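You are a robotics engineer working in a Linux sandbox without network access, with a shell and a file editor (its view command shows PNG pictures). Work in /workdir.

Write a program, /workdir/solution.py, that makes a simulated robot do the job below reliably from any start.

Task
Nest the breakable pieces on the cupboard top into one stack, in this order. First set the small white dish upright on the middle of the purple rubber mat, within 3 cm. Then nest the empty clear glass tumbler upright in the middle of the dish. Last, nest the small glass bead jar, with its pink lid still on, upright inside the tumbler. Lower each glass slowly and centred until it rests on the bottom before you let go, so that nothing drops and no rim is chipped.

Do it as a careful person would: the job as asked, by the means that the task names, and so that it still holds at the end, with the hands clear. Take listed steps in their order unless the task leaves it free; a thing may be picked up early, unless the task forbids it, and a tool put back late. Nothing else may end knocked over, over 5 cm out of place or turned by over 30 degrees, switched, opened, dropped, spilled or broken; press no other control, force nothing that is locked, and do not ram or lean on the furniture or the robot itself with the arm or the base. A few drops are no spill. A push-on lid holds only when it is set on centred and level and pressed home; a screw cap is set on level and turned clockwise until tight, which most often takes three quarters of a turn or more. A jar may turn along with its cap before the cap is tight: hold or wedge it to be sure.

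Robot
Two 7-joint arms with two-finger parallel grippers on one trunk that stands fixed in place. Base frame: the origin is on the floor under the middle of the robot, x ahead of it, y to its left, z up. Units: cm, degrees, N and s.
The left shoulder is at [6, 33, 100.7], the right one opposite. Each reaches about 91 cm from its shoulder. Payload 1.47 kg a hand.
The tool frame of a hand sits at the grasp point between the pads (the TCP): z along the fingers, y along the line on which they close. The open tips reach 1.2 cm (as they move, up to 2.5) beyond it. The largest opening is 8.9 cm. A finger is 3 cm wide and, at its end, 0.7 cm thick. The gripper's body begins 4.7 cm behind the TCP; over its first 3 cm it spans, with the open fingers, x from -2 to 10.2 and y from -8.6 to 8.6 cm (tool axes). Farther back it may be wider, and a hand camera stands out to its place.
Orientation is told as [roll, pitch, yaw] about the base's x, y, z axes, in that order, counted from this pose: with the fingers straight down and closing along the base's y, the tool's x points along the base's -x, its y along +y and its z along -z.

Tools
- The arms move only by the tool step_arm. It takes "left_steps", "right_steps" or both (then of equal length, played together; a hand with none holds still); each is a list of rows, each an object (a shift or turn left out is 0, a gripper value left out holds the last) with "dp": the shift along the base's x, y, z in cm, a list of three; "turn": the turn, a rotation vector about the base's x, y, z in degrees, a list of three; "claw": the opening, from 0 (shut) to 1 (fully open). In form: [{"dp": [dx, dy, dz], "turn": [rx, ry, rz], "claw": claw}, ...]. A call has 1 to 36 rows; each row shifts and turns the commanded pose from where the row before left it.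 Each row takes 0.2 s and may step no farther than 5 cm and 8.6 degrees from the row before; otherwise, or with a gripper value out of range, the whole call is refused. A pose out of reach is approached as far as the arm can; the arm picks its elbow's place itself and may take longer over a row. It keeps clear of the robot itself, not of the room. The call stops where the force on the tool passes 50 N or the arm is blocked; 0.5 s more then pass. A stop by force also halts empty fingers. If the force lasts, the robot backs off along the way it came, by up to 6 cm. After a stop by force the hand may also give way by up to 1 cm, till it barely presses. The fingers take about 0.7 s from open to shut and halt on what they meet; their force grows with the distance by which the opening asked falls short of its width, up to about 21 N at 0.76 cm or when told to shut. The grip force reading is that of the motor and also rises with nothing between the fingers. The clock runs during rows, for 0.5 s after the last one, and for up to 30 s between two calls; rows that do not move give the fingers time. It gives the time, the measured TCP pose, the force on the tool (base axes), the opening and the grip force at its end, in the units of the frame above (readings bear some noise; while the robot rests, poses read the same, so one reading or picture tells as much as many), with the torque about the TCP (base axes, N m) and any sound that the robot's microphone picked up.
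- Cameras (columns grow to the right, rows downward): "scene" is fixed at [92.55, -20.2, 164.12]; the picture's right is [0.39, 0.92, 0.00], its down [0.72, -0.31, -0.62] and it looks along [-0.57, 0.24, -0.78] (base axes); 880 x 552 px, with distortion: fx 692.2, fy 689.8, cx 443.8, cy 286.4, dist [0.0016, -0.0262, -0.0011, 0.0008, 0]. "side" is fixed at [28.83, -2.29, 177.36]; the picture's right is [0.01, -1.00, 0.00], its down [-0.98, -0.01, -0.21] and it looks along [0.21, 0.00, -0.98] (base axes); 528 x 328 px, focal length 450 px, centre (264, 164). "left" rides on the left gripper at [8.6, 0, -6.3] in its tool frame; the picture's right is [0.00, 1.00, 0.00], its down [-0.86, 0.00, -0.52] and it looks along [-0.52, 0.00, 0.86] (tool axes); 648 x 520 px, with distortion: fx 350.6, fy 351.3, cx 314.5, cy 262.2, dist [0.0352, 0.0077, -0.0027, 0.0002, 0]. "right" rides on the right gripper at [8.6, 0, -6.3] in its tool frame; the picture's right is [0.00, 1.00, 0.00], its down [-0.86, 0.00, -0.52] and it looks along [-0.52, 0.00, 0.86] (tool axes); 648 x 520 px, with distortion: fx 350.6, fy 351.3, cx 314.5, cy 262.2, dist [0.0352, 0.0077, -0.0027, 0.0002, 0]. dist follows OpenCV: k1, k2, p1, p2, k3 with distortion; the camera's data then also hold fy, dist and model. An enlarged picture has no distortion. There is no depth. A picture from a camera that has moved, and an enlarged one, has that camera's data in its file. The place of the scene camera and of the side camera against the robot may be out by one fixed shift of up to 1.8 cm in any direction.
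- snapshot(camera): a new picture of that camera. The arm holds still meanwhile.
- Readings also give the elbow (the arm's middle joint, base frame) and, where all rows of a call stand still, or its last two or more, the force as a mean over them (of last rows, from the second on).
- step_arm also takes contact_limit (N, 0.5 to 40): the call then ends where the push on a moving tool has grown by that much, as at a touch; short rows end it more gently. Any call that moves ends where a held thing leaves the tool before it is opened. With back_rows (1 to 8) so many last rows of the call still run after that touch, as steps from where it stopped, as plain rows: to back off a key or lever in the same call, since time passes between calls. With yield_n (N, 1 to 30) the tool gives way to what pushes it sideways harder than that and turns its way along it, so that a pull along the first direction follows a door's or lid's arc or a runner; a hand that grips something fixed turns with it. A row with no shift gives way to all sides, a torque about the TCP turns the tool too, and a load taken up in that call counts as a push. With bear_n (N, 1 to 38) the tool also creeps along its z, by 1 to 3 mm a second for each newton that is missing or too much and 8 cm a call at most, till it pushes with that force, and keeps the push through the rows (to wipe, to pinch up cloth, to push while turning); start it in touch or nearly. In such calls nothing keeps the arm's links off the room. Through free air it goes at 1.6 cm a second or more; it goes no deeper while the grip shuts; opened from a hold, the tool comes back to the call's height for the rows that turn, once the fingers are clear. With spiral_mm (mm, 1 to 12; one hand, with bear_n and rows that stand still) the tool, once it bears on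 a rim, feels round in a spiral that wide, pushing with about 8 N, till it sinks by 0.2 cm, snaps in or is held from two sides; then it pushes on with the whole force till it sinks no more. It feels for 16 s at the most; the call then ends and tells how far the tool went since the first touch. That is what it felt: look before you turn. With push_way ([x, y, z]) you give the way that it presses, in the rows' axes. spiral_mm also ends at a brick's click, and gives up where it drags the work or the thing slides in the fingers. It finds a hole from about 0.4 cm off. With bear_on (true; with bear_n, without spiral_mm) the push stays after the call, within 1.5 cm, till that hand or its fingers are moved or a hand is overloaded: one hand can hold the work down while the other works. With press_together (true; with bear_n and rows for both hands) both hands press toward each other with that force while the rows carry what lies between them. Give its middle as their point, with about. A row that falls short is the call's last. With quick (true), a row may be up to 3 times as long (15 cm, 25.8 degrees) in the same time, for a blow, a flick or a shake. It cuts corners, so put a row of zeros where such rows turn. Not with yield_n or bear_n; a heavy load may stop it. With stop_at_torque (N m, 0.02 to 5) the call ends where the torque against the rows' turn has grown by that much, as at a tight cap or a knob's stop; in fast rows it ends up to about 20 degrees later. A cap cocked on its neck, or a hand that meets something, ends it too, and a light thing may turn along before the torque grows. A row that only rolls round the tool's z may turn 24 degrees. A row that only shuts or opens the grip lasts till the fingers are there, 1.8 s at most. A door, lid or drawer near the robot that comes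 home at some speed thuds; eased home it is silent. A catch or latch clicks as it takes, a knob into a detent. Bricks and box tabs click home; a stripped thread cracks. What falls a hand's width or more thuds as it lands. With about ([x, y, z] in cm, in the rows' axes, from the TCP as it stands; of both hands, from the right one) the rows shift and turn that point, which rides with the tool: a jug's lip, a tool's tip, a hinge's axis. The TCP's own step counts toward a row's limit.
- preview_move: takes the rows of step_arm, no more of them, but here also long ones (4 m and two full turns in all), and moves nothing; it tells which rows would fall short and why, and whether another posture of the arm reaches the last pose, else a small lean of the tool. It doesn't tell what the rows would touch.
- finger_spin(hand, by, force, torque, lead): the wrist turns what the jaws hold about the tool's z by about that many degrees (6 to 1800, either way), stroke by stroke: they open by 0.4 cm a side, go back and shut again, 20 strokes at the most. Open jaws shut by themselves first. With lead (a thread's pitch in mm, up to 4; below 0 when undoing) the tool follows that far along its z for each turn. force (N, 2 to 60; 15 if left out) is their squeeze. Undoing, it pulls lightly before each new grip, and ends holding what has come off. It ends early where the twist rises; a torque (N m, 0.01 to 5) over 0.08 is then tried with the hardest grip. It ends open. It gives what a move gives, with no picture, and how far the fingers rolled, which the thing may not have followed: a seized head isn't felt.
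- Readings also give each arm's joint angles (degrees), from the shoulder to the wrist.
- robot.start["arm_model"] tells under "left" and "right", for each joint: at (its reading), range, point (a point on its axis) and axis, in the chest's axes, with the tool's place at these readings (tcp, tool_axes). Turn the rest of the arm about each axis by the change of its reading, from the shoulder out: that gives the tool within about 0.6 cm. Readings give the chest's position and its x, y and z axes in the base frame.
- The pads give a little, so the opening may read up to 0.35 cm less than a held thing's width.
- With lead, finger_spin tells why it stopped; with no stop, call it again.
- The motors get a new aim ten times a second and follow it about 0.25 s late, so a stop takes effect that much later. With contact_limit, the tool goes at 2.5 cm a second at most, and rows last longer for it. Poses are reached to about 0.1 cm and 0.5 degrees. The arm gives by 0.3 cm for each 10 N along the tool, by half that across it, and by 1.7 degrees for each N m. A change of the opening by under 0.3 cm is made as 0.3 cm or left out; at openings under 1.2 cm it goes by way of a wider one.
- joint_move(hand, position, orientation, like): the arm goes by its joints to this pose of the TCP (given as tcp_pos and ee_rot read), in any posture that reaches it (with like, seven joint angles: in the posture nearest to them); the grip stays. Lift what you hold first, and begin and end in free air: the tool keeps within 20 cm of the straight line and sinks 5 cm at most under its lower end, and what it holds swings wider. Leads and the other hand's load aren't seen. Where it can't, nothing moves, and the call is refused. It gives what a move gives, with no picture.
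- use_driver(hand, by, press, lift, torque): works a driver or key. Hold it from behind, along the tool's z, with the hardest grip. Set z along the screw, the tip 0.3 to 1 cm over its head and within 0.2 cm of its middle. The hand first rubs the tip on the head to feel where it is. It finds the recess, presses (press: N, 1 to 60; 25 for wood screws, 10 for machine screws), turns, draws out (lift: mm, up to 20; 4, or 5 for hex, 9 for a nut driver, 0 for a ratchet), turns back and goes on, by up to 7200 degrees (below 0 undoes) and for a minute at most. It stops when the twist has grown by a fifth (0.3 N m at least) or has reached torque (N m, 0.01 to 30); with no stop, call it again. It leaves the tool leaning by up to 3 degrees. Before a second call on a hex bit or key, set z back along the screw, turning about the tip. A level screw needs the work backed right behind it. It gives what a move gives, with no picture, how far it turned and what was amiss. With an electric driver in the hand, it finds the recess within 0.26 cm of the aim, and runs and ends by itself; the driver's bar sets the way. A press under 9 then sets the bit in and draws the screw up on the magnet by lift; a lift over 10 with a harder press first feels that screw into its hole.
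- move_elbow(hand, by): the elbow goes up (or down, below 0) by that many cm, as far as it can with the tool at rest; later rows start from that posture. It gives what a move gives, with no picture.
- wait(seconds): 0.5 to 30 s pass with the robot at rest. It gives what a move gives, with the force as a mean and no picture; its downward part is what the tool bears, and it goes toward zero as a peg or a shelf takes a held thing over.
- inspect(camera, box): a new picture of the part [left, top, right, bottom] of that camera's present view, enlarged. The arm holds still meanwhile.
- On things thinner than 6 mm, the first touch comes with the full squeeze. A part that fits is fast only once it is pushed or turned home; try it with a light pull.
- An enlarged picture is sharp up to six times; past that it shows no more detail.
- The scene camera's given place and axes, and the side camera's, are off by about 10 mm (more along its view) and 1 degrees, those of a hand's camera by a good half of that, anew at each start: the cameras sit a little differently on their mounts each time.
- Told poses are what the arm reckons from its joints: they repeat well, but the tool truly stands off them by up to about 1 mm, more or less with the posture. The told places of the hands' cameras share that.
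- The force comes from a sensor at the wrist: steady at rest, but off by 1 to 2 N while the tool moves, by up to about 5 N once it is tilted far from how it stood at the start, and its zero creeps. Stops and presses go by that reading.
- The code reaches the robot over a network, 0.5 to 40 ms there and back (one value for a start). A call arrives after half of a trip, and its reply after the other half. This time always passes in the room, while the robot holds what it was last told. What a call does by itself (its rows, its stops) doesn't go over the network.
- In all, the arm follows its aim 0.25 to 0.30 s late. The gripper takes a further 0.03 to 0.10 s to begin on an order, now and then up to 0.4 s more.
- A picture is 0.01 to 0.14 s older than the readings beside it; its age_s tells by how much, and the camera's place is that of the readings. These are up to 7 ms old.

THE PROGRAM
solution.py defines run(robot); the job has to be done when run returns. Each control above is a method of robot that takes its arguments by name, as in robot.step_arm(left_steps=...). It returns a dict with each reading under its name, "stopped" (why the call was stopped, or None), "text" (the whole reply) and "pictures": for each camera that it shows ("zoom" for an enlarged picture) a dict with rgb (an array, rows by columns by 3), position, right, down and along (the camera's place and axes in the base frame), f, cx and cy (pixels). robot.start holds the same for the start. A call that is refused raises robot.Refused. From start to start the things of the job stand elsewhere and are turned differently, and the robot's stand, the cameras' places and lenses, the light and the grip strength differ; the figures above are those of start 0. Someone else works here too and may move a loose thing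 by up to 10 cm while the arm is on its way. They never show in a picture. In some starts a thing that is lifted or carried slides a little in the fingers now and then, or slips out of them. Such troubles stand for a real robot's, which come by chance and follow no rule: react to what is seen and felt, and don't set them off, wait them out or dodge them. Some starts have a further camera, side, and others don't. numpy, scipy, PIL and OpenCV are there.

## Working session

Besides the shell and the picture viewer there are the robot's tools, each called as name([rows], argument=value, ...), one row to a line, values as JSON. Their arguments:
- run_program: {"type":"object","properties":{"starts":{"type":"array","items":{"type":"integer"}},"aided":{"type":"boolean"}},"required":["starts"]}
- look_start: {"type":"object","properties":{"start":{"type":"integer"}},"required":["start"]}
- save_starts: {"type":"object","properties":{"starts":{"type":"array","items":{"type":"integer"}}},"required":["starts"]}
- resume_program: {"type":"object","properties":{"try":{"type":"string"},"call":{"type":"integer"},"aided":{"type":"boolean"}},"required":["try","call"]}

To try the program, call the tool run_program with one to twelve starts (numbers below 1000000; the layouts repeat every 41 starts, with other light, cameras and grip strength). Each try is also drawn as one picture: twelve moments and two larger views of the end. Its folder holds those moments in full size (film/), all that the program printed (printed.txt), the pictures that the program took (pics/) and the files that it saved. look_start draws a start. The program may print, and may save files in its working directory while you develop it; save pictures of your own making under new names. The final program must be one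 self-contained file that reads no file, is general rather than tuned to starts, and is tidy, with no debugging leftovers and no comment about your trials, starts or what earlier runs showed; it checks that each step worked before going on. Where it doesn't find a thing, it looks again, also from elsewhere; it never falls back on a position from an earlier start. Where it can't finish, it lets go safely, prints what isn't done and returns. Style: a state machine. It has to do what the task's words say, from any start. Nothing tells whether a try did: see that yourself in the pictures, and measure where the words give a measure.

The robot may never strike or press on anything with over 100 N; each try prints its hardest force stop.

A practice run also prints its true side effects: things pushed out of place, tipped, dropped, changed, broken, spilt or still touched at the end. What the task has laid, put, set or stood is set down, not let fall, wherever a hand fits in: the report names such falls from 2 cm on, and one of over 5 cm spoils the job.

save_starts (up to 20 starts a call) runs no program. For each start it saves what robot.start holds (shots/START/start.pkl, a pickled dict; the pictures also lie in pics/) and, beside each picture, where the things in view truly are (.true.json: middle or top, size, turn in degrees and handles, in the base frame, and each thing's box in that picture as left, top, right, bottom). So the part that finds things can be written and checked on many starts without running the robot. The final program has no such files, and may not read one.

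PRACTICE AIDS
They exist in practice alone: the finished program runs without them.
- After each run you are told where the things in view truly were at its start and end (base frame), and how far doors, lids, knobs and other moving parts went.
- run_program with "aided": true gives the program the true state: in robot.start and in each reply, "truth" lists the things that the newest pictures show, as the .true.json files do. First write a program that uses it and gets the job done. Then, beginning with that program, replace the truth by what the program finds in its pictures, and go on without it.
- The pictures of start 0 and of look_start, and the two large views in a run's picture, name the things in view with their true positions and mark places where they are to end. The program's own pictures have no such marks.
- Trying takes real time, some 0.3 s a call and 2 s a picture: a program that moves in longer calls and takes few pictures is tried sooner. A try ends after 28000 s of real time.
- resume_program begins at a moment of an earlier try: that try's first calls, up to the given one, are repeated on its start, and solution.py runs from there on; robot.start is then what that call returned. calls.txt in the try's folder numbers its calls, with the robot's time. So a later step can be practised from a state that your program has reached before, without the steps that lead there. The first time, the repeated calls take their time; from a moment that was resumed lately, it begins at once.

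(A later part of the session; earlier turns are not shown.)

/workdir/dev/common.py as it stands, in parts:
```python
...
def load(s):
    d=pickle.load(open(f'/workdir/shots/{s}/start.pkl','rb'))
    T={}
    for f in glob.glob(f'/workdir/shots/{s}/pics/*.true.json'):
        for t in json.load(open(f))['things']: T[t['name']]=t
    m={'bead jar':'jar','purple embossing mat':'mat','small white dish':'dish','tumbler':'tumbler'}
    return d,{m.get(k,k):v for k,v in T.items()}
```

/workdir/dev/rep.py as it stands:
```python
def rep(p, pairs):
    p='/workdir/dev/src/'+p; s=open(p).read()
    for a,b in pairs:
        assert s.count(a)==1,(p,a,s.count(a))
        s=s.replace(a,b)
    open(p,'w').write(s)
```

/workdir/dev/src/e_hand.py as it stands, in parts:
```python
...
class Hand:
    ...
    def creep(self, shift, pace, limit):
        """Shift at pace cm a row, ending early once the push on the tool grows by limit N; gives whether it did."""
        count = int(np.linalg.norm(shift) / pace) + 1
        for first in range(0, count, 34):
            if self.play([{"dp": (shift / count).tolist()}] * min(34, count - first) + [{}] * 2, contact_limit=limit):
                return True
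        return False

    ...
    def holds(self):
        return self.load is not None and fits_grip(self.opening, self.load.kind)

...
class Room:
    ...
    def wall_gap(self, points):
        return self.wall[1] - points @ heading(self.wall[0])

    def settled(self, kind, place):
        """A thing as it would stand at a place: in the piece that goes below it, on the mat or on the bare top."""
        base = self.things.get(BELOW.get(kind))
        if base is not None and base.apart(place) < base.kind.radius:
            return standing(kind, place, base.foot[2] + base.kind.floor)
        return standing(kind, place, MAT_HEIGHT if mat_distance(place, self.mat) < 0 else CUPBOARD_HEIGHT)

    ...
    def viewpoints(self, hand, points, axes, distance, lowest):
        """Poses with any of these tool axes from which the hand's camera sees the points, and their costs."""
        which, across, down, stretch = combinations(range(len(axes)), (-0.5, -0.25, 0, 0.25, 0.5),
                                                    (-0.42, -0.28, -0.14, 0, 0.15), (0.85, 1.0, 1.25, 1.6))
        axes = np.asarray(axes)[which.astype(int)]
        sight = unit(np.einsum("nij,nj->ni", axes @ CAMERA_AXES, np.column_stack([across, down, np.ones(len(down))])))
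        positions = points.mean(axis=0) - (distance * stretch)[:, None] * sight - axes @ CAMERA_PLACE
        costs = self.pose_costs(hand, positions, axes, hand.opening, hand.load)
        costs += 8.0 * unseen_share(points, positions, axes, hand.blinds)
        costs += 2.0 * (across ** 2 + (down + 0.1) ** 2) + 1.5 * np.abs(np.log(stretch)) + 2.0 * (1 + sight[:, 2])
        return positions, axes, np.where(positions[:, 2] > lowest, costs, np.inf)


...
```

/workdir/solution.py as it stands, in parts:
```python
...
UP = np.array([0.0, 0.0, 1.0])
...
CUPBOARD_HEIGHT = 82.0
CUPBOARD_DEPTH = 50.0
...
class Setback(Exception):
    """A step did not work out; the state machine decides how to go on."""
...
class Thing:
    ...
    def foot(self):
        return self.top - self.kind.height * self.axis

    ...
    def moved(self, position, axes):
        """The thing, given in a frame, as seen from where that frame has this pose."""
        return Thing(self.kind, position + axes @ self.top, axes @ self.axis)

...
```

```bash
cd /workdir; cat dev/src/g_job.py; awk 'length>120' dev/src/*.py
```

```text
# ---------------------------------------------------------------- the state machine

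MOST_STATES = 130
MOST_SETBACKS = 12
MOST_RETRIES = 4    # with one grip
OFF_CENTRE = {DISH: 2.0, TUMBLER: 1.0, JAR: 1.0}
STEPS = {DISH: "set the dish on the middle of the mat", TUMBLER: "nest the tumbler in the dish",
         JAR: "nest the jar in the tumbler"}

# Stances (leans, rolls) of a hand that looks down on the cupboard.
CALIBRATING = (((35, 50), (0,)), ((5, 15, 30, 45), (-70, -50)), ((5, 15, 30, 45), (70, 50)))
SURVEYING = (((25, 35, 45, 55, 65), (0,)),)
CHECKING = (((15, 30, 45), (-30, 0, 30)), ((15, 30, 45), (-70, -50)), ((15, 30, 45), (70, 50)))


class Job:
    """Each state is a method that gives the next state, or None to finish; a Setback leads to recover."""

    def __init__(self, robot):
        readings = dict(robot.start)
        self.robot = robot
        self.hands = [Hand(robot, side, readings) for side in ("left", "right")]
        self.room = Room(self.hands)
        self.uncalibrated = list(self.hands)
        self.stacked = 0        # pieces that were seen in their place
        self.origins = {}       # where each thing was first seen
        self.setbacks = []      # the side of the hand that met each one
        self.tried = []         # poses of the grasps so far
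        self.hand = None        # the hand that is out of its parking place
        self.kind = None        # the piece that is being moved
        self.grasp = None       # its offset, axes and entry
        self.retries = 0        # setbacks since it was gripped
        self.aside = False      # whether it goes back to its origin instead of into the stack
        self.base_seen = False  # whether its place was seen since the hand last set out for it

    def run(self):
        state = self.orient
        for _ in range(MOST_STATES):
            try:
                state = state()
            except (Setback, self.robot.Refused) as setback:
                print(f"Setback in {state.__name__}: {setback}")
                self.setbacks.append(self.hand and self.hand.side)
                state = self.recover
            if state is None:
                break
        self.finish()

    def goal(self):
        """The piece that is being moved, as it is to stand."""
        return self.origins[self.kind] if self.aside else self.stack_place(self.kind)

    def stack_place(self, kind):
        room = self.room
        return standing(kind, room.mat, MAT_HEIGHT) if kind is DISH else nested(kind, room.things[BELOW[kind]])

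    def count_stacked(self):
        for count, kind in enumerate(PIECES):
            thing = self.room.things.get(kind)
            if thing is None or thing.apart(self.stack_place(kind).top) > OFF_CENTRE[kind]:
                return count
        return len(PIECES)

    def employ(self, hand, place):
        """Make this the hand at work, with the other one parked; from its own parking place it turns toward a place."""
        if self.hand is not hand:
            self.dismiss()
            self.hand = hand
            self.room.face(hand, bearing(place[:2] - hand.chain.shoulder[:2]))

    def dismiss(self):
        if self.hand is not None:
            self.room.fold(self.hand)
            self.room.park(self.hand)
            self.hand = None

    def nearest_hand(self, place):
        return min(self.hands, key=lambda hand: np.linalg.norm(place[:2] - hand.chain.shoulder[:2])
                   + 15.0 * self.setbacks.count(hand.side) - 10.0 * (hand is self.hand))

    # ------------------------------------------------------------ getting to know the place

    def orient(self):
        """Find the mat and the wall; failing that, look again with the hands turned on the spot."""
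        room, views = self.room, [View(self.robot.start["pictures"][name]) for name in ("left", "right", "scene")]
        for _ in range(4):
            room.mat = next((mat for mat in map(find_mat, map(mat_edge, views)) if mat is not None), room.mat)
            if room.mat is not None:
                room.place_wall(views)
            if room.wall is not None:
                for hand in self.hands:
                    room.park(hand)
                return self.calibrate
            for hand in self.hands:
                (position, axes), last_axis = hand.pose, hand.chain.forward(hand.joints)[3][6]
                hand.go(position + 2.0 * UP, turn(-np.sign(hand.joints[6]) * last_axis) @ axes)
            views = [hand.look() for hand in self.hands]
            views.append(View(self.robot.snapshot(camera="scene")["pictures"]["scene"]))
        raise Setback("the mat or the cupboard's edges were not found")

    def calibrate(self):
        """Learn how a hand's camera truly sits, from differently turned views of the mat and from its own fingers."""
        if not self.uncalibrated:
            return self.choose
        room, hand = self.room, min(self.uncalibrated, key=lambda hand: hand is not self.hand)
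        self.employ(hand, room.mat)
        views, mat_seen = [], False
        for view in room.views(hand, mat_points(room.mat), CALIBRATING):
            views.append(view)
            mat_seen = mat_seen or room.sees_mat(hand, view)
        if not mat_seen:
            raise Setback(f"the {hand.side} camera does not see the mat")
        mount, mat, misfit = fit_mount(views, hand.pose, room.mat)
        if misfit > 0.07:
            raise Setback(f"the {hand.side} camera's views do not agree")
        hand.mount, room.mat = mount, mat
        self.uncalibrated.remove(hand)
        views = [View(view.picture, mount) for view in views]
        room.place_wall(views)
        room.wall = refine_wall(views, mat, room.wall)
        return self.calibrate

    def survey(self):
        """Look over the cupboard top, first widely and then part by part, until all things are found."""
        room = self.room
        back, along = heading(room.wall[0]), heading(room.wall[0] - 90.0)
        middle = np.append(room.mat[:2], CUPBOARD_HEIGHT + 8.0)
        wide = [(23.0, shift, 22.0, 48.0) for shift in (20.0, 40.0, -5.0)]
        close = [(gap, shift, 13.0, 34.0) for shift in (25.0, 45.0, 5.0, -15.0) for gap in (34.0, 14.0)]
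        for number, (gap, shift, half, distance) in enumerate(wide + close):
            centre = middle + (room.wall_gap(middle) - gap) * back + shift * along
            points = centre + half * combinations((-1, 0, 1), (-1, 0, 1)).T @ [along, back]
            hand = self.nearest_hand(centre)
            self.employ(hand, centre)
            for view in room.views(hand, points, SURVEYING, distance):
                room.observe(hand, view)
            if all(kind in room.things for kind in PIECES) and (BOTTLE in room.things or number >= 1):
                return self.choose
        raise Setback("not found: " + ", ".join(kind.name for kind in PIECES if kind not in room.things))

    # ------------------------------------------------------------ taking a piece

    def choose(self):
        """Pick the next piece; one that stands in it or on its place is put back first."""
        room = self.room
        if any(kind not in room.things for kind in PIECES):
            return self.survey
        self.origins = {**room.things, **self.origins}
        self.stacked = self.count_stacked()
        if self.stacked == len(PIECES):
            return None
        due = PIECES[self.stacked]
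        places = room.things[due].top, self.stack_place(due).top
        in_the_way = [kind for kind in PIECES[self.stacked + 1:]
                      if min(room.things[kind].apart(place) for place in places) < kind.radius + due.radius - 0.5]
        self.kind, self.aside = ([due] + in_the_way)[-1], bool(in_the_way)
        return self.reach

    def reach(self):
        """Pick a hand and a grasp, and bring the hand to where it looks along that grasp."""
        room, thing = self.room, self.room.things[self.kind]
        self.dismiss()
        rated = {hand: rated_grasps(room, hand, thing, self.goal(), self.tried) for hand in self.hands}
        hand = min(rated, key=lambda hand: rated[hand].costs.min() + self.setbacks.count(hand.side))
        grasps = rated[hand]
        if not np.isfinite(grasps.costs.min()):
            raise Setback(f"no hand can reach the {self.kind.name} and its place")
        self.employ(hand, thing.top)
        hand.set_opening(self.kind.gape)
        index = room.travel(hand, thing.top + grasps.offsets - STANDOFF * grasps.entries, grasps.axes, grasps.costs)
        self.grasp = grasps.offsets[index], grasps.axes[index], grasps.entries[index]
        self.tried.append((thing.top + grasps.offsets[index], grasps.axes[index]))
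        return self.approach

    def approach(self):
        """Close in on the piece in stages, looking before each."""
        room, hand, kind = self.room, self.hand, self.kind
        offset, axes, entry = self.grasp
        for back, tolerance in ((0.55 * STANDOFF, 1.5), (0.0, 0.6)):
            before = room.things[kind]
            seen = kind in room.observe(hand, hand.look())
            if not seen or room.things[kind].apart(before.top) > tolerance:
                print(f"The {kind.name} does not show where it was; planning anew.")
                hand.creep(-2.0 * entry, 0.5, 4.0)
                return self.choose if seen else self.look_again
            hand.go(room.things[kind].top + offset - back * entry, axes, 0.8, contact_limit=4.0)
        return self.grip

    def look_again(self):
        """Look from above at the surroundings of a piece that may not be where it was."""
        room, hand, kind = self.room, self.hand, self.kind
        hand.set_opening(FULL_OPENING)
        views = room.views(hand, room.things[kind].top + 11.0 * ring_spokes(UP, 8), CHECKING)
        if any(kind in room.observe(hand, view) for view in views):
            return self.choose
        del room.things[kind]
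        raise Setback(f"the {kind.name} is no longer where it was")

    def grip(self):
        """Close the fingers, lift the piece and make sure that it came along."""
        room, hand, kind = self.room, self.hand, self.kind
        empty = hand.force()[2]
        hand.set_opening(kind.grip - 1.0, rows=5)
        hand.take(room.things[kind])
        self.retries, self.base_seen = 0, False
        position, axes = hand.pose
        hand.go(position + room.headroom(room.things.pop(kind)) * UP, axes, 0.8)
        if empty - hand.force()[2] < 0.5 * kind.weight:
            raise Setback(f"the hand does not feel the weight of the {kind.name}")
        hand.regard_load(hand.look())
        return self.carry

    # ------------------------------------------------------------ setting it down

    def carry(self):
        """Bring the piece, upright, to just above its place."""
        room, hand, goal = self.room, self.hand, self.goal()
        axes = spins(10.0) @ righted(hand.pose[1], hand.load)
        setting = goal.top - axes @ hand.load.top
        hovering = setting + room.headroom(goal) * UP
        costs = sum(room.pose_costs(hand, positions, axes, self.kind.gape, touched=room.holders(goal))
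                    for positions in (setting, hovering))
        room.travel(hand, hovering, axes, costs)
        return self.centre

    def centre(self):
        """Look at the piece and at its place, and set the one upright over the middle of the other."""
        hand = self.hand
        before, view = self.goal(), hand.look()
        hand.regard_load(view)
        if not (self.sees_base(view) or self.base_seen):
            return self.seek_base
        if not self.aside and self.count_stacked() < PIECES.index(self.kind):
            print(f"The stack is out of place; putting the {self.kind.name} back.")
            self.aside = True
        position, axes = self.setting_pose()
        if self.goal().apart(before.top) > 1.5 or np.linalg.norm(turn_between(hand.pose[1], axes)) > 0.15:
            return self.carry
        hand.go(position + self.room.headroom(self.goal()) * UP, axes, 0.5)
        return self.lower

    def setting_pose(self):
        axes = righted(self.hand.pose[1], self.hand.load)
        return self.goal().top - axes @ self.hand.load.top, axes

    def height_left(self):
        return self.hand.pose[0][2] - self.setting_pose()[0][2]

    def sees_base(self, view):
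        """Whether a picture shows the place for the piece, which is then known anew."""
        seen = self.room.observe(self.hand, view)
        return self.aside or (self.room.sees_mat(self.hand, view) if self.kind is DISH else BELOW[self.kind] in seen)

    def seek_base(self):
        """Hold the piece aside to get a view of its place: first from close by, then from farther off."""
        room, hand = self.room, self.hand
        lowest = hand.pose[0][2] - 0.5
        for distance, margin in ((22.0, 0.0), (30.0, 6.0), (38.0, 10.0)):
            points = mat_points(room.mat) if self.kind is DISH else room.things[BELOW[self.kind]].rim
            points = points + margin * unit(points - points.mean(axis=0) + 1e-6)
            axes = turn(np.radians([[0.0], [-30.0], [30.0]]) * UP) @ hand.pose[1]
            room.travel(hand, *room.viewpoints(hand, points, axes, distance, lowest))
            if self.sees_base(hand.look()):
                self.base_seen = True
                return self.carry
        raise Setback(f"the place for the {self.kind.name} was not found")

    def lower(self):
        """Lower the piece slowly until what lies below it bears its weight, at the height where it should.

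        Where it rubs on a wall on its way down, it steps aside.
        """
        hand, kind = self.hand, self.kind
        free = hand.force()
        for attempt in range(10):
            left = self.height_left()
            if not (left > 0.7 and hand.creep(-(left - 0.5) * UP, 0.2, 2.5)):
                hand.creep(-(self.height_left() + 0.55) * UP, 0.05, 1.5)
            for _ in range(3):
                hand.play([{"dp": [0.0, 0.0, -0.04]}] * 2 + [{}] * 2)
                push, left = hand.force() - free, self.height_left()
                if push[2] > kind.weight:
                    break
            hand.check_hold()
            borne, sideways = push[2] > 0.7 * kind.weight, push * [1, 1, 0]
            if left > 0.2 and np.linalg.norm(sideways) > 0.7 + 0.1 * push[2] and attempt < 7:
                hand.play([{"dp": (0.1 * UP + 0.14 * unit(sideways)).tolist()}, {}, {}])
            elif borne and left < (2.0 if self.aside else 0.45):
                return self.release
            elif (borne or left < -0.5) and not hand.regard_load(hand.look()):
                raise Setback(f"the {kind.name} " + (f"rests {left:.1f} cm too high" if borne else "meets no bottom"))
        raise Setback(f"the {kind.name} did not come to rest")

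    def release(self):
        """Open the fingers slowly and raise them clear."""
        hand = self.hand
        held, hand.load = hand.load.moved(*hand.pose), None
        self.room.things[held.kind] = self.room.settled(held.kind, held.top)
        hand.set_opening(held.kind.gape, rows=5)
        if hand.creep(6.0 * UP, 0.5, 4.0):
            raise Setback(f"the fingers caught on the {held.kind.name}")
        return self.verify

    def verify(self):
        """Look at the stack and count the pieces that are in their place."""
        room, hand = self.room, self.hand
        hand.set_opening(FULL_OPENING)
        wanted, seen, mat_seen = set(PIECES[:PIECES.index(self.kind) + 1]), set(), False
        for view in room.views(hand, mat_points(room.mat), CHECKING):
            mat_seen |= room.sees_mat(hand, view)
            seen |= room.observe(hand, view)
            if mat_seen and wanted <= seen:
                break
        for kind in wanted - seen:
            del room.things[kind]
        self.stacked = self.count_stacked()
        if self.stacked < len(wanted) and not self.aside:
            raise Setback(f"the {PIECES[self.stacked].name} was not seen in its place")
        return self.choose

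    # ------------------------------------------------------------ when things go wrong, and the end

    def recover(self):
        """Get the hand clear and look again."""
        hand = self.hand
        if hand is not None and hand.holds():
            self.retries += 1
            return self.retry if self.retries <= MOST_RETRIES else None
        if self.room.wall is None or len(self.setbacks) >= MOST_SETBACKS:
            return None
        if hand is None:
            return self.calibrate
        if hand.load is not None:
            self.release()
        elif self.kind is not None and hand.pose[0][2] < CLEAR_HEIGHT - 10.0:
            hand.set_opening(max(self.kind.gape, hand.opening), rows=3)
            hand.creep(6.0 * UP, 0.5, 6.0)
        return self.look_again if self.kind in self.room.things else self.calibrate

    def retry(self):
        """Raise the piece that is still held; it is tried once more, and after that put back to be taken anew."""
        hand = self.hand
        hand.creep(max(self.room.headroom(hand.load.moved(*hand.pose)), 0.0) * UP, 0.3, 6.0)
        self.aside, self.base_seen = self.aside or self.retries > 1, False
        return self.carry

    def finish(self):
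        """Set a piece that is still held down on what is under it, draw the hand back and report."""
        hand = self.hand
        try:
            if hand is not None and hand.holds():
                hand.creep((CUPBOARD_HEIGHT - 2.0 - hand.load.moved(*hand.pose).foot[2]) * UP, 0.15, 2.5)
            if hand is not None and hand.load is not None:
                self.release()
            self.dismiss()
        except (Setback, self.robot.Refused) as setback:
            print(f"The hand was not drawn back: {setback}")
        undone = [STEPS[kind] for kind in PIECES[self.stacked:]]
        print(f"Not done: {'; '.join(undone)}." if undone else "Done: dish, tumbler and jar are nested on the mat.")


def run(robot):
    Job(robot).run()
        """Poses that lead a hand to a pose on a short, low and clear way that leaves the joints this leeway; or None."""
```

```bash
cd /workdir; cat dev/src/c_ring.py; cat dev/rep.py dev/build.sh dev/t_stuck.py; ls runs | tail
```

```text
# ---------------------------------------------------------------- round things

SEARCH_CELL = 0.2
SPOKES = 96


def rim_waves(shade, kind):
    """Complex fields whose phase goes round so many times along a rim: a dish's edge, or a tumbler's dark line."""
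    if kind is DISH:
        along_x, along_y = (ndimage.gaussian_filter(shade, 0.8, order=order) for order in ((1, 0), (0, 1)))
        slope = along_x + 1j * along_y
        darker_outside = -slope / np.hypot(np.abs(slope), 0.006)
        either_way = (slope / np.hypot(np.abs(slope), 0.003)) ** 2
        return (darker_outside / 3, 1), (2 * either_way / 3, 2)
    xx, xy, yy = (ndimage.gaussian_filter(shade, 1.0, order=order) for order in ((2, 0), (1, 1), (0, 2)))
    bend = xx - yy + 2j * xy
    return ((bend * (xx + yy > 0) * np.abs(bend) / (np.abs(bend) ** 2 + 0.025 ** 2), 2),)


def ring_hints(view, kind, centre, half):
    """The likeliest places, within a level square, for the top of a thing of this kind that stands on the cupboard."""
    grid = level_grid(centre, half + kind.ring, SEARCH_CELL, CUPBOARD_HEIGHT + kind.height)
    offsets = level_grid((0, 0), kind.ring + 1.0, SEARCH_CELL, 0.0)
    radius, angle = np.linalg.norm(offsets, axis=-1), np.radians(bearing(offsets))
    shade, seen = view.sample(view.shade, grid)
    if kind in (JAR, BOTTLE):
        disc, rim = radius < kind.ring, (radius > kind.ring + 0.3) & (radius < kind.ring + 1.0)
        colour = view.sample(view.pink if kind is JAR else view.yellow, grid)[0]
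        score = cv2.filter2D(colour * seen, -1, disc / disc.sum() - 0.7 * rim / rim.sum())
    else:
        usable = ndimage.binary_erosion(seen, iterations=2) & (ndimage.maximum_filter(shade, 5) > -1.2)
        band = np.exp(-0.5 * ((radius - kind.ring - 0.05) / 0.12) ** 2)
        score = sum(cv2.filter2D((part * usable).astype(np.float32), -1, band * weight(order * angle) / band.sum())
                    for wave, order in rim_waves(shade, kind)
                    for part, weight in ((wave.real, np.cos), (wave.imag, np.sin)))
    peaks = np.argwhere((score == ndimage.maximum_filter(score, 11)) & (score > 0.12))
    return [grid[i, j] for i, j in sorted(peaks, key=lambda peak: -score[tuple(peak)])[:5]]


def hidden(eye, points, centres, radii):
    """Which points (..., P, 3) lie behind one of the spheres (..., K, 3) as seen from an eye (..., 3)."""
    sight = points - eye[..., None, :]
    length = np.linalg.norm(sight, axis=-1, keepdims=True)
    spheres = centres - eye[..., None, :]
    ahead = (sight / length) @ np.swapaxes(spheres, -1, -2)
    along = np.clip(ahead, 0, length)
    return np.any(np.sum(spheres ** 2, axis=-1)[..., None, :] - 2 * along * ahead + along ** 2 < radii ** 2, axis=-1)


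def outline(eye, thing):
    """Spokes round a thing, and for each the radius and the depth of the circle that an eye sees outermost."""
    spokes = ring_spokes(thing.axis, SPOKES)
    circles = np.array(thing.kind.circles)
    above, toward = (eye - thing.top) @ thing.axis, spokes @ (eye - thing.top)
    shrink = above / (above + circles[:, 1])
    radius, depth = circles[np.argmax(toward[:, None] * (1 - shrink) + shrink * circles[:, 0], axis=1)].T
    return spokes, radius, depth


def edge_response(view, kind, points, blur):
    """How much each point, of rows that run outward across an outline, looks like it; 1 is just enough."""
    def slope(rows):
        return ndimage.gaussian_filter1d(rows, blur, axis=1, order=1) * blur

    shade = view.sample(view.shade, points)[0]
    if kind is DISH:
        darkening = -slope(np.exp(3 * (shade - max(np.percentile(shade, 80), -0.7)))) / 0.012
        # Against a glare the dish is the darker side.
        return np.where(darkening.max(axis=1, keepdims=True) > 1.0, darkening, -0.5 * darkening)
    if kind is TUMBLER:
        shade = ndimage.gaussian_filter1d(shade, 0.7 * blur, axis=1)
        flank = round(3 * blur)
        return (np.minimum(np.roll(shade, flank, axis=1), np.roll(shade, -flank, axis=1)) - shade) / 0.08
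    fading = -slope(view.sample(view.pink if kind is JAR else view.yellow, points)[0])
    return (fading + np.abs(slope(shade)) * np.clip(fading / 0.03, 0, 1)) / 0.05


def trace_outline(view, thing, reach, spheres):
    """Marks of a thing's outline within reach of where it is expected, and the share of it that could show.

    A mark is a ray from the camera, with the radius and the depth of the circle that it belongs to.
    """
    spokes, radius, depth = outline(view.position, thing)
    expected = thing.top + radius[:, None] * spokes - depth[:, None] * thing.axis
    step = 0.5 * view.pixel_size(thing.top)
    blur = max(0.09 / step if thing.kind is TUMBLER else 0.0, 1.6)
    padding = round(3 * blur) + 2
    offsets = step * np.arange(-int(reach / step) - padding, int(reach / step) + padding + 1)
    points = expected[:, None] + offsets[:, None] * spokes[:, None]
    response = edge_response(view, thing.kind, points, blur)
    peak = response[:, padding:-padding].argmax(axis=1) + padding
    before, at, after = (response[np.arange(SPOKES), peak + shift] for shift in (-1, 0, 1))
    found = offsets[peak] + step * np.clip(0.5 * (before - after) / np.minimum(before - 2 * at + after, -1e-9), -1, 1)
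    burnt, inside = view.sample(view.burnt, points)
    marked = (at > 1.0) & (at >= before) & (at >= after)
    readable = marked | (burnt.mean(axis=(1, 2)) < 0.9)
    in_sight = readable & inside.all(axis=1) & ~hidden(view.position, expected, *spheres)
    rays = expected + found[:, None] * spokes - view.position
    return [each[marked & in_sight] for each in (rays, radius, depth)], in_sight.mean()


def forgiving_loss(count):
    """A loss that forgives outliers among the first residuals and keeps the others square."""
    def loss(squares):
        return np.where(np.arange(len(squares)) < count,
                        [np.log1p(squares), 1 / (1 + squares), -1 / (1 + squares) ** 2],
                        [squares, np.ones_like(squares), np.zeros_like(squares)])
    return loss


@dataclass
class Sighting:
    thing: Thing
    support: float    # the share of the outline that bears the fit out
    in_sight: float   # the share of the outline that could

    @property
    def sure(self):
        return self.support >= max(0.3, 0.42 * self.in_sight)


def fit_outline(view, guess, spheres):
    """Shift a standing thing, level, onto its outline in a picture.

    A third fitted value lets a rounded rim look a little wider or narrower than it is.
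    """
    pixel, spread = view.pixel_size(guess.top), np.array([3.0, 3.0, 0.03])

    def shifted(values):
        return Thing(guess.kind, guess.top + values * [1, 1, 0], UP)

    def misfit(values, rays, radius, depth):
        centres = shifted(values).top - depth[:, None] * UP - view.position
        return np.linalg.norm(rays * centres[:, 2:] / rays[:, 2:] - centres, axis=1) - radius - values[2]

    values = np.zeros(3)
    for reach in (0.8, 0.5, 0.3, 0.25):
        marks, in_sight = trace_outline(view, shifted(values), max(reach, 2.0 * pixel), spheres)
        if len(marks[0]) < 12:
            return Sighting(guess, 0.0, in_sight)
        scale = max(0.25 * reach, 0.5 * pixel)
        values = least_squares(lambda v: np.append(misfit(v, *marks), scale * v / spread), values,
                               x_scale=spread, loss=forgiving_loss(len(marks[0])), f_scale=scale).x
    support = np.sum(np.abs(misfit(values, *marks)) < max(0.1, 0.9 * pixel)) / SPOKES
    return Sighting(shifted(values), support, in_sight)


def search(view, kind, centre, half, spheres, others):
    """The best sighting of a thing of this kind that stands within a square on the cupboard, or None.

    The rim of one of the other things can look just as wide from close by; places in line with them are passed over.
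    """
    def in_line(top, other):
        return np.linalg.norm(np.cross(other.top - view.position, unit(top - view.position))) <= 2.0

    tops = [top for top in ring_hints(view, kind, centre, half) if not any(in_line(top, other) for other in others)]
    sightings = [fit_outline(view, Thing(kind, top, UP), spheres) for top in tops]
    best = max(sightings, key=lambda sighting: sighting.support, default=None)
    return best if best and best.support >= 0.55 else None


class Likeness:
    """How a held piece looks: its edges along short strips, in the tool frame, that run across its outlines."""

    def __init__(self, view, load, fingers):
        self.kind = load.kind
        spokes, radius, depth = (each[::2, None] for each in outline(view.position, load))
        circles = [(radius[..., None], depth[..., None]), *load.kind.shows_through]
        middles = [load.top + radius * spokes - depth * load.axis for radius, depth in circles]
        across = 1.5 * np.arange(-10, 11)[:, None] * spokes
        strips = np.concatenate([middle + view.pixel_size(middle.mean(axis=0)) * across for middle in middles])
        by_fingers = hidden(view.position, view.position + 3.0 * (strips[:, 4:-4] - view.position), *fingers)
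        self.strips = strips[view.inside(view.project(strips)).all(axis=1) & ~by_fingers.any(axis=1)]
        self.edges = self.edges_at(view, self.strips[None])[0]

    def edges_at(self, view, strips):
        values = view.sample(view.pink if self.kind is JAR else view.shade, strips.reshape(len(strips), -1, 3))[0]
        edges = np.abs(ndimage.gaussian_filter1d(values.reshape(strips.shape[:-1]), 1.2, order=1, mode="nearest"))
        edges -= edges.mean(axis=-1, keepdims=True)
        return edges / np.sqrt(np.sum(edges ** 2, axis=-1, keepdims=True) + 0.02 ** 2)

    def match(self, view, shifts, turns):
        """For each of these motions, how well the piece shows in a picture as if it had made it; 1 is perfect."""
        strips = shifts[:, None, None] + self.strips @ np.swapaxes(turns, 1, 2)[:, None]
        return np.sum(self.edges_at(view, strips) * self.edges, axis=(1, 2)) / (np.sum(self.edges ** 2) + 1.0)


def rep(p, pairs):
    p='/workdir/dev/src/'+p; s=open(p).read()
    for a,b in pairs:
        assert s.count(a)==1,(p,a,s.count(a))
        s=s.replace(a,b)
    open(p,'w').write(s)
#!/bin/bash
cd /workdir; cat dev/src/[a-z]_*.py > solution.py; [ "$1" = debug ] && cat dev/debug.py >> solution.py; python -m py_compile solution.py; rm -rf __pycache__; wc -l solution.py
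from t_plan import *
st=pickle.load(open('../runs/035_start654321/state.pkl','rb'))
robot=types.SimpleNamespace(start=st); rd=dict(st); hands=[Hand(robot,x,rd) for x in('left','right')]; room=Room(hands); h=hands[0]
room.mat=np.array([56.6,3.1,-21.]); room.wall=(45.,80.2)
room.things[DISH]=standing(DISH,room.mat,MAT_HEIGHT); room.things[TUMBLER]=nested(TUMBLER,room.things[DISH]); room.things[BOTTLE]=standing(BOTTLE,heading(45.)*72+heading(-45.)*74,82.)
h.load=Thing(JAR,np.array([44.0,2.6,104.15]),UP).within(*h.pose); h.can_pass=lambda p:True; h.go=lambda *a,**k:print('go',a[0],bearing(a[1][:,2]))
r0=Room.route
def route(self,hand,p,a,l):
    t=time.time(); r=r0(self,hand,p,a,l); print(l,p,'az %.0f'%bearing(a[:,2]),r is not None,'%.2f s'%(time.time()-t)); return r
Room.route=route
job=Job.__new__(Job); job.room=room; job.hand=h; job.kind=JAR; job.aside=False
job.carry()
print('--- from the grasp')
def setq(q):
    p,R=h.chain.forward(np.radians(q))[:2]; rd['left_tcp_pos']=p; rd['left_joint angles']=np.array(q); rd['left_ee_rot']=Rotation.from_matrix(R@TOOL_DOWN).as_euler('xyz',degrees=True)
setq([12,60,2,52,-55,14,59.]); 
def go(p,a,*r,**k):
    Q,m=h.chain.follow(h.joints[None],p[None],a[None],16); setq(np.degrees(Q[0,-1])); print('go',p,np.degrees(Q[0,-1]).round(),h.chain.leeway(Q).min())
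h.go=go; job.carry()
033_start2039
033_start2040
033_start250001
033_start31337
033_start48211
033_start654321
033_start77003
033_start987654
034_start654321
035_start654321
```

```bash
cd /workdir/dev; cat > /tmp/ed.py <<'EOF'
import sys; sys.path.insert(0,'/workdir/dev')
from rep import rep
rep('e_hand.py',[
('"""Poses that lead a hand to a pose on a short, low and clear way that leaves the joints this leeway; or None."""',
 '"""Poses that lead a hand to a pose on a short, low and clear way that leaves this leeway; or None."""'),
('''        return positions, axes, np.where(positions[:, 2] > lowest, costs, np.inf)
''','''        if hand.load is not None:
            overhang = self.wall_gap(positions + axes @ hand.load.top) - CUPBOARD_DEPTH + 6.0
            costs += 0.3 * np.clip(overhang, 0, None)
        return positions, axes, np.where(positions[:, 2] > lowest, costs, np.inf)
'''),
('''        """Poses with any of these tool axes from which the hand's camera sees the points, and their costs."""
''','''        """Poses with any of these tool axes from which the hand's camera sees the points, and their costs.

        Poses that hold a load near or beyond the cupboard's front edge cost more.
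        """
'''),
])
rep('g_job.py',[
('''    def finish(self):
        """Set a piece that is still held down on what is under it, draw the hand back and report."""
        hand = self.hand
        try:
            if hand is not None and hand.holds():
                hand.creep((CUPBOARD_HEIGHT - 2.0 - hand.load.moved(*hand.pose).foot[2]) * UP, 0.15, 2.5)
''','''    def set_down_here(self):
        """Lower the held piece straight onto what is under it, and make sure that it stands there."""
        hand = self.hand
        held = hand.load.moved(*hand.pose)
        floor = self.room.settled(held.kind, held.top).foot[2]
        touched = hand.creep((floor - 2.0 - held.foot[2]) * UP, 0.15, 2.5)
        if not touched or hand.load.moved(*hand.pose).foot[2] > floor + 2.0:
            raise Setback(f"the {held.kind.name} finds no safe footing and stays in the fingers")

    def finish(self):
        """Set down a piece that is still held, draw the hand back and report."""
        hand = self.hand
        try:
            if hand is not None and hand.holds():
                self.set_down_here()
'''),
])
EOF
python /tmp/ed.py; ./build.sh; awk 'length>120' src/*.py; python t_stuck.py 2>&1 | tail -20; cd ..; md5sum solution.py
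```

```text
1571 solution.py
30.0 [ 55.79   3.53 105.26] az -30 False 0.10 s
30.0 [ 56.73   4.01 105.26] az -100 False 0.09 s
30.0 [ 55.92   2.49 105.26] az 40 False 0.09 s
30.0 [ 56.17   2.29 105.26] az 60 False 0.09 s
30.0 [ 57.03   3.91 105.26] az -120 False 0.09 s
4.0 [ 55.79   3.53 105.26] az -30 False 0.10 s
4.0 [ 56.73   4.01 105.26] az -100 False 0.09 s
4.0 [ 55.92   2.49 105.26] az 40 False 0.09 s
4.0 [ 56.17   2.29 105.26] az 60 False 0.09 s
4.0 [ 57.03   3.91 105.26] az -120 False 0.09 s
4.0 [ 57.16   3.82 105.26] az -130 False 0.09 s
-inf [ 55.79   3.53 105.26] az -30 True 0.09 s
go [ 55.79   3.53 105.26] -29.67910382527871
go [ 55.79   3.53 105.26] -29.67910382527871
--- from the grasp
30.0 [ 55.8    3.55 105.26] az -31 True 0.10 s
go [ 85.5   13.39 108.31] [  9.  39.   7.  69. -52.  18.  54.] 56.686776839294794
go [ 51.5    6.09 108.31] [ 31. -15. -11. 140. -62.  -9.  54.] 40.84679234511602
go [ 55.8    3.55 105.26] [-16.  -5.  39. 138. -30. -16.  28.] 41.411505250177996
a205b294db6420ffa0ab4ad88b4fc34c  solution.py
```

run_program(starts=[654321])

```text
start 654321: the program ran to its end; ended at 237 s after 146 calls; force stops 0; side effects: none; picture: runs/036_start654321/film.png
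truly, at the start (base frame, cm): small white dish middle [69.1, -16.7, 83.8], turned -25.0 degrees; purple embossing mat middle [56.6, 3.1, 82.1], turned -111.0 degrees; tumbler middle [73.0, 24.6, 86.6], turned 33.0 degrees; bead jar middle [91.4, 13.2, 86.6], turned -33.0 degrees
truly, at the end (base frame, cm): small white dish middle [56.7, 3.2, 83.9], turned -25.0 degrees; purple embossing mat middle [56.6, 3.1, 82.1], turned -111.0 degrees; tumbler middle [56.7, 3.2, 87.9], turned 33.0 degrees; bead jar middle [56.7, 3.1, 89.2], turned -73.0 degrees
truly, parts that move: left paper cupboard door turns from 0 (shut) to 108 (open) degrees: 0 at the start, 0 to 0 on the way, 0 at the end
Done: dish, tumbler and jar are nested on the mat.
```

View /workdir/runs/036_start654321/film.png

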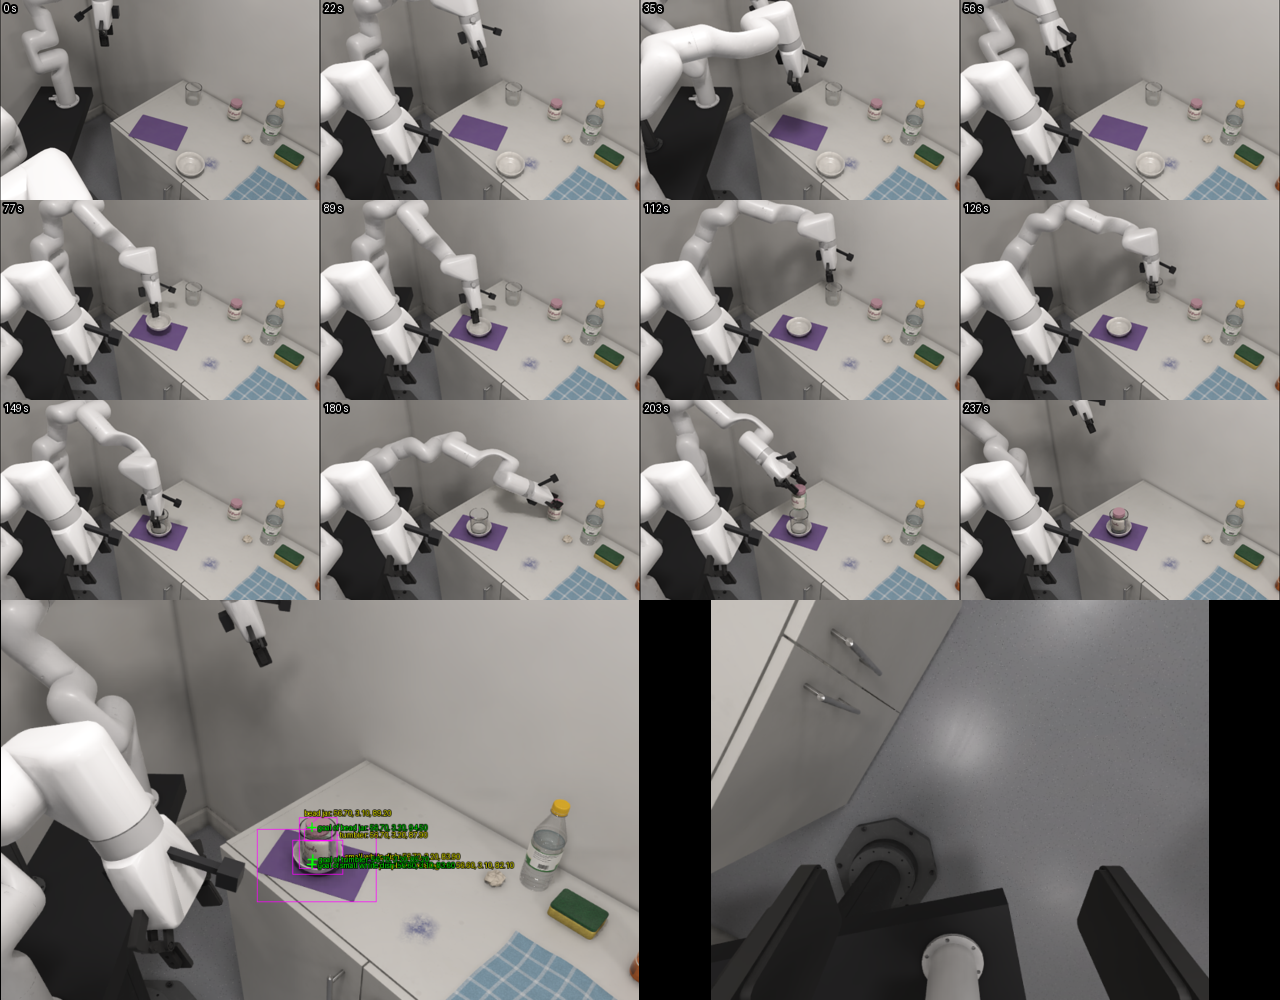

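run_program(starts=[3000,3001,3002,3003,3004,3005,3006,3007,3008,3009,3010,3011])

```text
start 3000: the program ran to its end; ended at 243 s after 145 calls; force stops 0; side effects: none; picture: runs/037_start3000/film.png
truly, at the start (base frame, cm): small white dish middle [74.7, -25.6, 83.8], turned -136.0 degrees; purple embossing mat middle [51.8, -0.1, 82.1], turned 46.0 degrees; tumbler middle [77.8, 13.3, 86.6], turned -25.0 degrees; bead jar middle [84.6, -2.0, 86.6], turned -80.0 degrees
truly, at the end (base frame, cm): small white dish middle [51.7, 0.0, 83.9], turned -134.0 degrees; purple embossing mat middle [51.8, -0.1, 82.1], turned 46.0 degrees; tumbler middle [51.7, 0.0, 87.9], turned 26.0 degrees; bead jar middle [51.8, -0.1, 89.2], turned -81.0 degrees; bead jar lid middle [51.8, -0.1, 93.4], turned -81.0 degrees
truly, parts that move: small spray bottle trigger turns from 0 (shut) to 20 (open) degrees: -0 at the start, -0 to -0 on the way, -0 at the end; left paper cupboard door turns from 0 (shut) to 108 (open) degrees: 0 at the start, 0 to 0 on the way, 0 at the end
Done: dish, tumbler and jar are nested on the mat.

start 3001: the program ran to its end; ended at 245 s after 152 calls; force stops 0; side effects: none; picture: runs/037_start3001/film.png
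truly, at the start (base frame, cm): small white dish middle [65.3, 13.0, 83.8], turned -139.0 degrees; purple embossing mat middle [38.3, 12.2, 82.1], turned -101.0 degrees; tumbler middle [44.0, 26.9, 86.6], turned -96.0 degrees; bead jar middle [71.8, 46.6, 86.6], turned -69.0 degrees; bead jar lid middle [71.8, 46.6, 90.9], turned -69.0 degrees; lid middle [84.0, 42.0, 103.0], turned -90.0 degrees
truly, at the end (base frame, cm): small white dish middle [38.2, 12.2, 83.9], turned -139.0 degrees; purple embossing mat middle [38.3, 12.2, 82.1], turned -101.0 degrees; tumbler middle [38.2, 12.2, 87.9], turned -96.0 degrees; bead jar middle [38.1, 12.2, 89.2], turned -109.0 degrees; bead jar lid middle [38.1, 12.2, 93.4], turned -109.0 degrees; lid middle [84.0, 42.0, 103.0], turned -90.0 degrees
truly, parts that move: left paper cupboard door turns from 0 (shut) to 108 (open) degrees: 0 at the start, 0 to 0 on the way, 0 at the end
Done: dish, tumbler and jar are nested on the mat.

start 3002: the program ran to its end; ended at 243 s after 145 calls; force stops 0; side effects: none; picture: runs/037_start3002/film.png
truly, at the start (base frame, cm): small white dish middle [74.1, -28.8, 83.8], turned 71.0 degrees; purple embossing mat middle [55.3, 10.8, 82.1], turned 106.0 degrees; tumbler middle [86.8, 2.0, 86.6], turned 45.0 degrees; bead jar middle [81.5, 13.2, 86.6], turned -93.0 degrees
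truly, at the end (base frame, cm): small white dish middle [55.4, 10.8, 83.9], turned 71.0 degrees; purple embossing mat middle [55.3, 10.8, 82.1], turned 106.0 degrees; tumbler middle [55.4, 10.8, 87.9], turned 5.0 degrees; bead jar middle [55.4, 10.9, 89.2], turned -93.0 degrees; bead jar lid middle [55.4, 10.9, 93.4], turned -93.0 degrees
truly, parts that move: right paper cupboard door turns from 0 (shut) to 108 (open) degrees: 0 at the start, 0 to 0 on the way, 0 at the end
Done: dish, tumbler and jar are nested on the mat.

start 3003: the program ran to its end; ended at 259 s after 157 calls; force stops 0; side effects: none; picture: runs/037_start3003/film.png
truly, at the start (base frame, cm): small white dish middle [64.9, -23.5, 83.8], turned 137.0 degrees; purple embossing mat middle [46.9, -2.3, 82.1], turned 45.0 degrees; tumbler middle [68.0, 14.3, 86.6], turned -122.0 degrees; bead jar middle [58.2, 6.4, 86.6], turned -119.0 degrees; bead jar lid middle [58.2, 6.4, 90.9], turned -119.0 degrees
truly, at the end (base frame, cm): small white dish middle [47.1, -2.3, 83.9], turned 138.0 degrees; purple embossing mat middle [46.9, -2.3, 82.1], turned 45.0 degrees; tumbler middle [47.1, -2.3, 87.9], turned -122.0 degrees; bead jar middle [47.1, -2.4, 89.2], turned -119.0 degrees; bead jar lid middle [47.1, -2.4, 93.4], turned -119.0 degrees
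truly, parts that move: right paper cupboard door turns from 0 (shut) to 108 (open) degrees: 0 at the start, 0 to 0 on the way, 0 at the end; left paper cupboard door turns from 0 (shut) to 108 (open) degrees: 0 at the start, 0 to 0 on the way, 0 at the end
Setback in grip: the fingers closed to 0.0 cm, not on the dish
Done: dish, tumbler and jar are nested on the mat.

start 3004: the program ran to its end; ended at 225 s after 140 calls; force stops 0; side effects: none; picture: runs/037_start3004/film.png
truly, at the start (base frame, cm): small white dish middle [74.8, -2.1, 83.8], turned -48.0 degrees; purple embossing mat middle [54.2, 6.8, 82.1], turned 145.0 degrees; tumbler middle [66.6, 26.7, 86.6], turned 143.0 degrees; bead jar middle [87.0, 8.5, 86.6], turned -41.0 degrees
truly, at the end (base frame, cm): small white dish middle [54.2, 6.7, 83.9], turned -48.0 degrees; purple embossing mat middle [54.2, 6.8, 82.1], turned 145.0 degrees; tumbler middle [54.2, 6.7, 87.9], turned 143.0 degrees; bead jar middle [54.2, 6.7, 89.2], turned -41.0 degrees; bead jar lid middle [54.2, 6.7, 93.4], turned -41.0 degrees
truly, parts that move: left paper cupboard door turns from 0 (shut) to 108 (open) degrees: 0 at the start, 0 to 0 on the way, 0 at the end
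Done: dish, tumbler and jar are nested on the mat.

start 3005: the program ran to its end; ended at 243 s after 152 calls; force stops 0; side effects: none; picture: runs/037_start3005/film.png
truly, at the start (base frame, cm): small white dish middle [75.3, -21.1, 83.8], turned -76.0 degrees; purple embossing mat middle [59.2, -2.2, 82.1], turned 175.0 degrees; tumbler middle [76.1, 14.7, 86.6], turned 5.0 degrees; bead jar middle [83.9, -8.5, 86.6], turned -37.0 degrees
truly, at the end (base frame, cm): small white dish middle [59.2, -2.3, 83.9], turned -76.0 degrees; purple embossing mat middle [59.2, -2.2, 82.1], turned 175.0 degrees; tumbler middle [59.2, -2.3, 87.9], turned -5.0 degrees; bead jar middle [59.2, -2.3, 89.1], turned -37.0 degrees
truly, parts that move: left paper cupboard door turns from 0 (shut) to 108 (open) degrees: 0 at the start, 0 to 0 on the way, 0 at the end
Done: dish, tumbler and jar are nested on the mat.

start 3006: the program ran to its end; ended at 273 s after 165 calls; force stops 0; side effects: none; picture: runs/037_start3006/film.png
truly, at the start (base frame, cm): small white dish middle [84.9, -2.8, 83.8], turned -161.0 degrees; purple embossing mat middle [64.2, 10.3, 82.1], turned 56.0 degrees; tumbler middle [86.3, 17.2, 86.6], turned 160.0 degrees; bead jar middle [80.8, -18.1, 86.6], turned 77.0 degrees
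truly, at the end (base frame, cm): small white dish middle [64.1, 10.0, 83.9], turned -164.0 degrees; purple embossing mat middle [64.2, 10.3, 82.1], turned 56.0 degrees; tumbler middle [64.1, 10.0, 87.9], turned 160.0 degrees; bead jar middle [64.1, 10.2, 89.1], turned 97.0 degrees; bead jar lid middle [64.2, 10.2, 93.4], turned 97.0 degrees
The dish does not show where it was; planning anew.
Done: dish, tumbler and jar are nested on the mat.

start 3007: the program ran to its end; ended at 225 s after 136 calls; force stops 0; side effects: none; picture: runs/037_start3007/film.png
truly, at the start (base frame, cm): small white dish middle [67.7, -7.7, 83.8], turned 142.0 degrees; purple embossing mat middle [52.0, 5.5, 82.1], turned -37.0 degrees; tumbler middle [69.6, 24.1, 86.6], turned -162.0 degrees; bead jar middle [82.6, -5.8, 86.6], turned -96.0 degrees
truly, at the end (base frame, cm): small white dish middle [52.0, 5.5, 83.9], turned 143.0 degrees; purple embossing mat middle [52.0, 5.5, 82.1], turned -37.0 degrees; tumbler middle [52.0, 5.5, 87.9], turned -162.0 degrees; bead jar middle [51.9, 5.7, 89.1], turned -96.0 degrees; bead jar lid middle [52.0, 5.7, 93.4], turned -96.0 degrees
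Done: dish, tumbler and jar are nested on the mat.

start 3008: the program ran to its end; ended at 224 s after 139 calls; force stops 0; side effects: none; picture: runs/037_start3008/film.png
truly, at the start (base frame, cm): small white dish middle [61.2, -9.1, 83.8], turned 31.0 degrees; purple embossing mat middle [45.3, 10.5, 82.1], turned 135.0 degrees; tumbler middle [69.9, 13.2, 86.6], turned -74.0 degrees; bead jar middle [78.7, 5.7, 86.6], turned 49.0 degrees
truly, at the end (base frame, cm): small white dish middle [45.3, 10.8, 83.9], turned 30.0 degrees; purple embossing mat middle [45.3, 10.5, 82.1], turned 135.0 degrees; tumbler middle [45.3, 10.8, 87.9], turned -73.0 degrees; bead jar middle [45.4, 10.9, 89.2], turned 49.0 degrees; bead jar lid middle [45.4, 10.9, 93.4], turned 49.0 degrees
truly, parts that move: left paper cupboard door turns from 0 (shut) to 108 (open) degrees: 0 at the start, 0 to 0 on the way, 0 at the end
Done: dish, tumbler and jar are nested on the mat.

start 3009: the program ran to its end; ended at 250 s after 154 calls; force stops 0; side effects: none; picture: runs/037_start3009/film.png
truly, at the start (base frame, cm): small white dish middle [68.4, -18.3, 83.8], turned -140.0 degrees; purple embossing mat middle [58.1, -0.3, 82.1], turned 137.0 degrees; tumbler middle [72.8, 26.4, 86.6], turned -8.0 degrees; bead jar middle [89.8, -17.8, 86.6], turned 130.0 degrees
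truly, at the end (base frame, cm): small white dish middle [58.0, -0.3, 83.9], turned -139.0 degrees; purple embossing mat middle [58.1, -0.3, 82.1], turned 137.0 degrees; tumbler middle [58.0, -0.3, 87.9], turned -38.0 degrees; bead jar middle [58.0, -0.1, 89.1], turned 120.0 degrees
truly, parts that move: left paper cupboard door turns from 0 (shut) to 108 (open) degrees: 0 at the start, 0 to 0 on the way, 0 at the end; small spray bottle trigger turns from 0 (shut) to 20 (open) degrees: -0 at the start, -0 to -0 on the way, -0 at the end
Done: dish, tumbler and jar are nested on the mat.

start 3010: the program ran to its end; ended at 257 s after 159 calls; force stops 0; side effects: none; picture: runs/037_start3010/film.png
truly, at the start (base frame, cm): small white dish middle [78.7, -15.5, 83.8], turned -113.0 degrees; purple embossing mat middle [55.2, 13.7, 82.1], turned 28.0 degrees; tumbler middle [78.0, 29.4, 86.6], turned -34.0 degrees; bead jar middle [82.2, 7.4, 86.6], turned 8.0 degrees
truly, at the end (base frame, cm): small white dish middle [55.2, 13.6, 83.9], turned -113.0 degrees; purple embossing mat middle [55.2, 13.7, 82.1], turned 28.0 degrees; tumbler middle [55.2, 13.6, 87.9], turned -35.0 degrees; bead jar middle [55.2, 13.6, 89.2], turned 8.0 degrees; bead jar lid middle [55.2, 13.6, 93.4], turned 8.0 degrees
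truly, parts that move: small spray bottle trigger turns from 0 (shut) to 20 (open) degrees: -0 at the start, -0 to -0 on the way, -0 at the end; left paper cupboard door turns from 0 (shut) to 108 (open) degrees: 0 at the start, 0 to 0 on the way, 0 at the end
The dish does not show where it was; planning anew.
Done: dish, tumbler and jar are nested on the mat.

start 3011: the program ran to its end; ended at 228 s after 136 calls; force stops 0; side effects: none; picture: runs/037_start3011/film.png
truly, at the start (base frame, cm): small white dish middle [75.9, -29.8, 83.8], turned 104.0 degrees; purple embossing mat middle [55.3, -19.8, 82.1], turned 49.0 degrees; tumbler middle [75.5, 6.0, 86.6], turned 131.0 degrees; bead jar middle [68.9, -2.0, 86.6], turned -153.0 degrees; bead jar lid middle [68.9, -2.0, 90.9], turned -153.0 degrees
truly, at the end (base frame, cm): small white dish middle [55.4, -19.6, 83.9], turned 106.0 degrees; purple embossing mat middle [55.3, -19.8, 82.1], turned 49.0 degrees; tumbler middle [55.4, -19.7, 87.9], turned 131.0 degrees; bead jar middle [55.5, -19.7, 89.2], turned -153.0 degrees; bead jar lid middle [55.5, -19.6, 93.4], turned -153.0 degrees
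truly, parts that move: left paper cupboard door turns from 0 (shut) to 108 (open) degrees: 0 at the start, 0 to 0 on the way, 0 at the end
Done: dish, tumbler and jar are nested on the mat.
```

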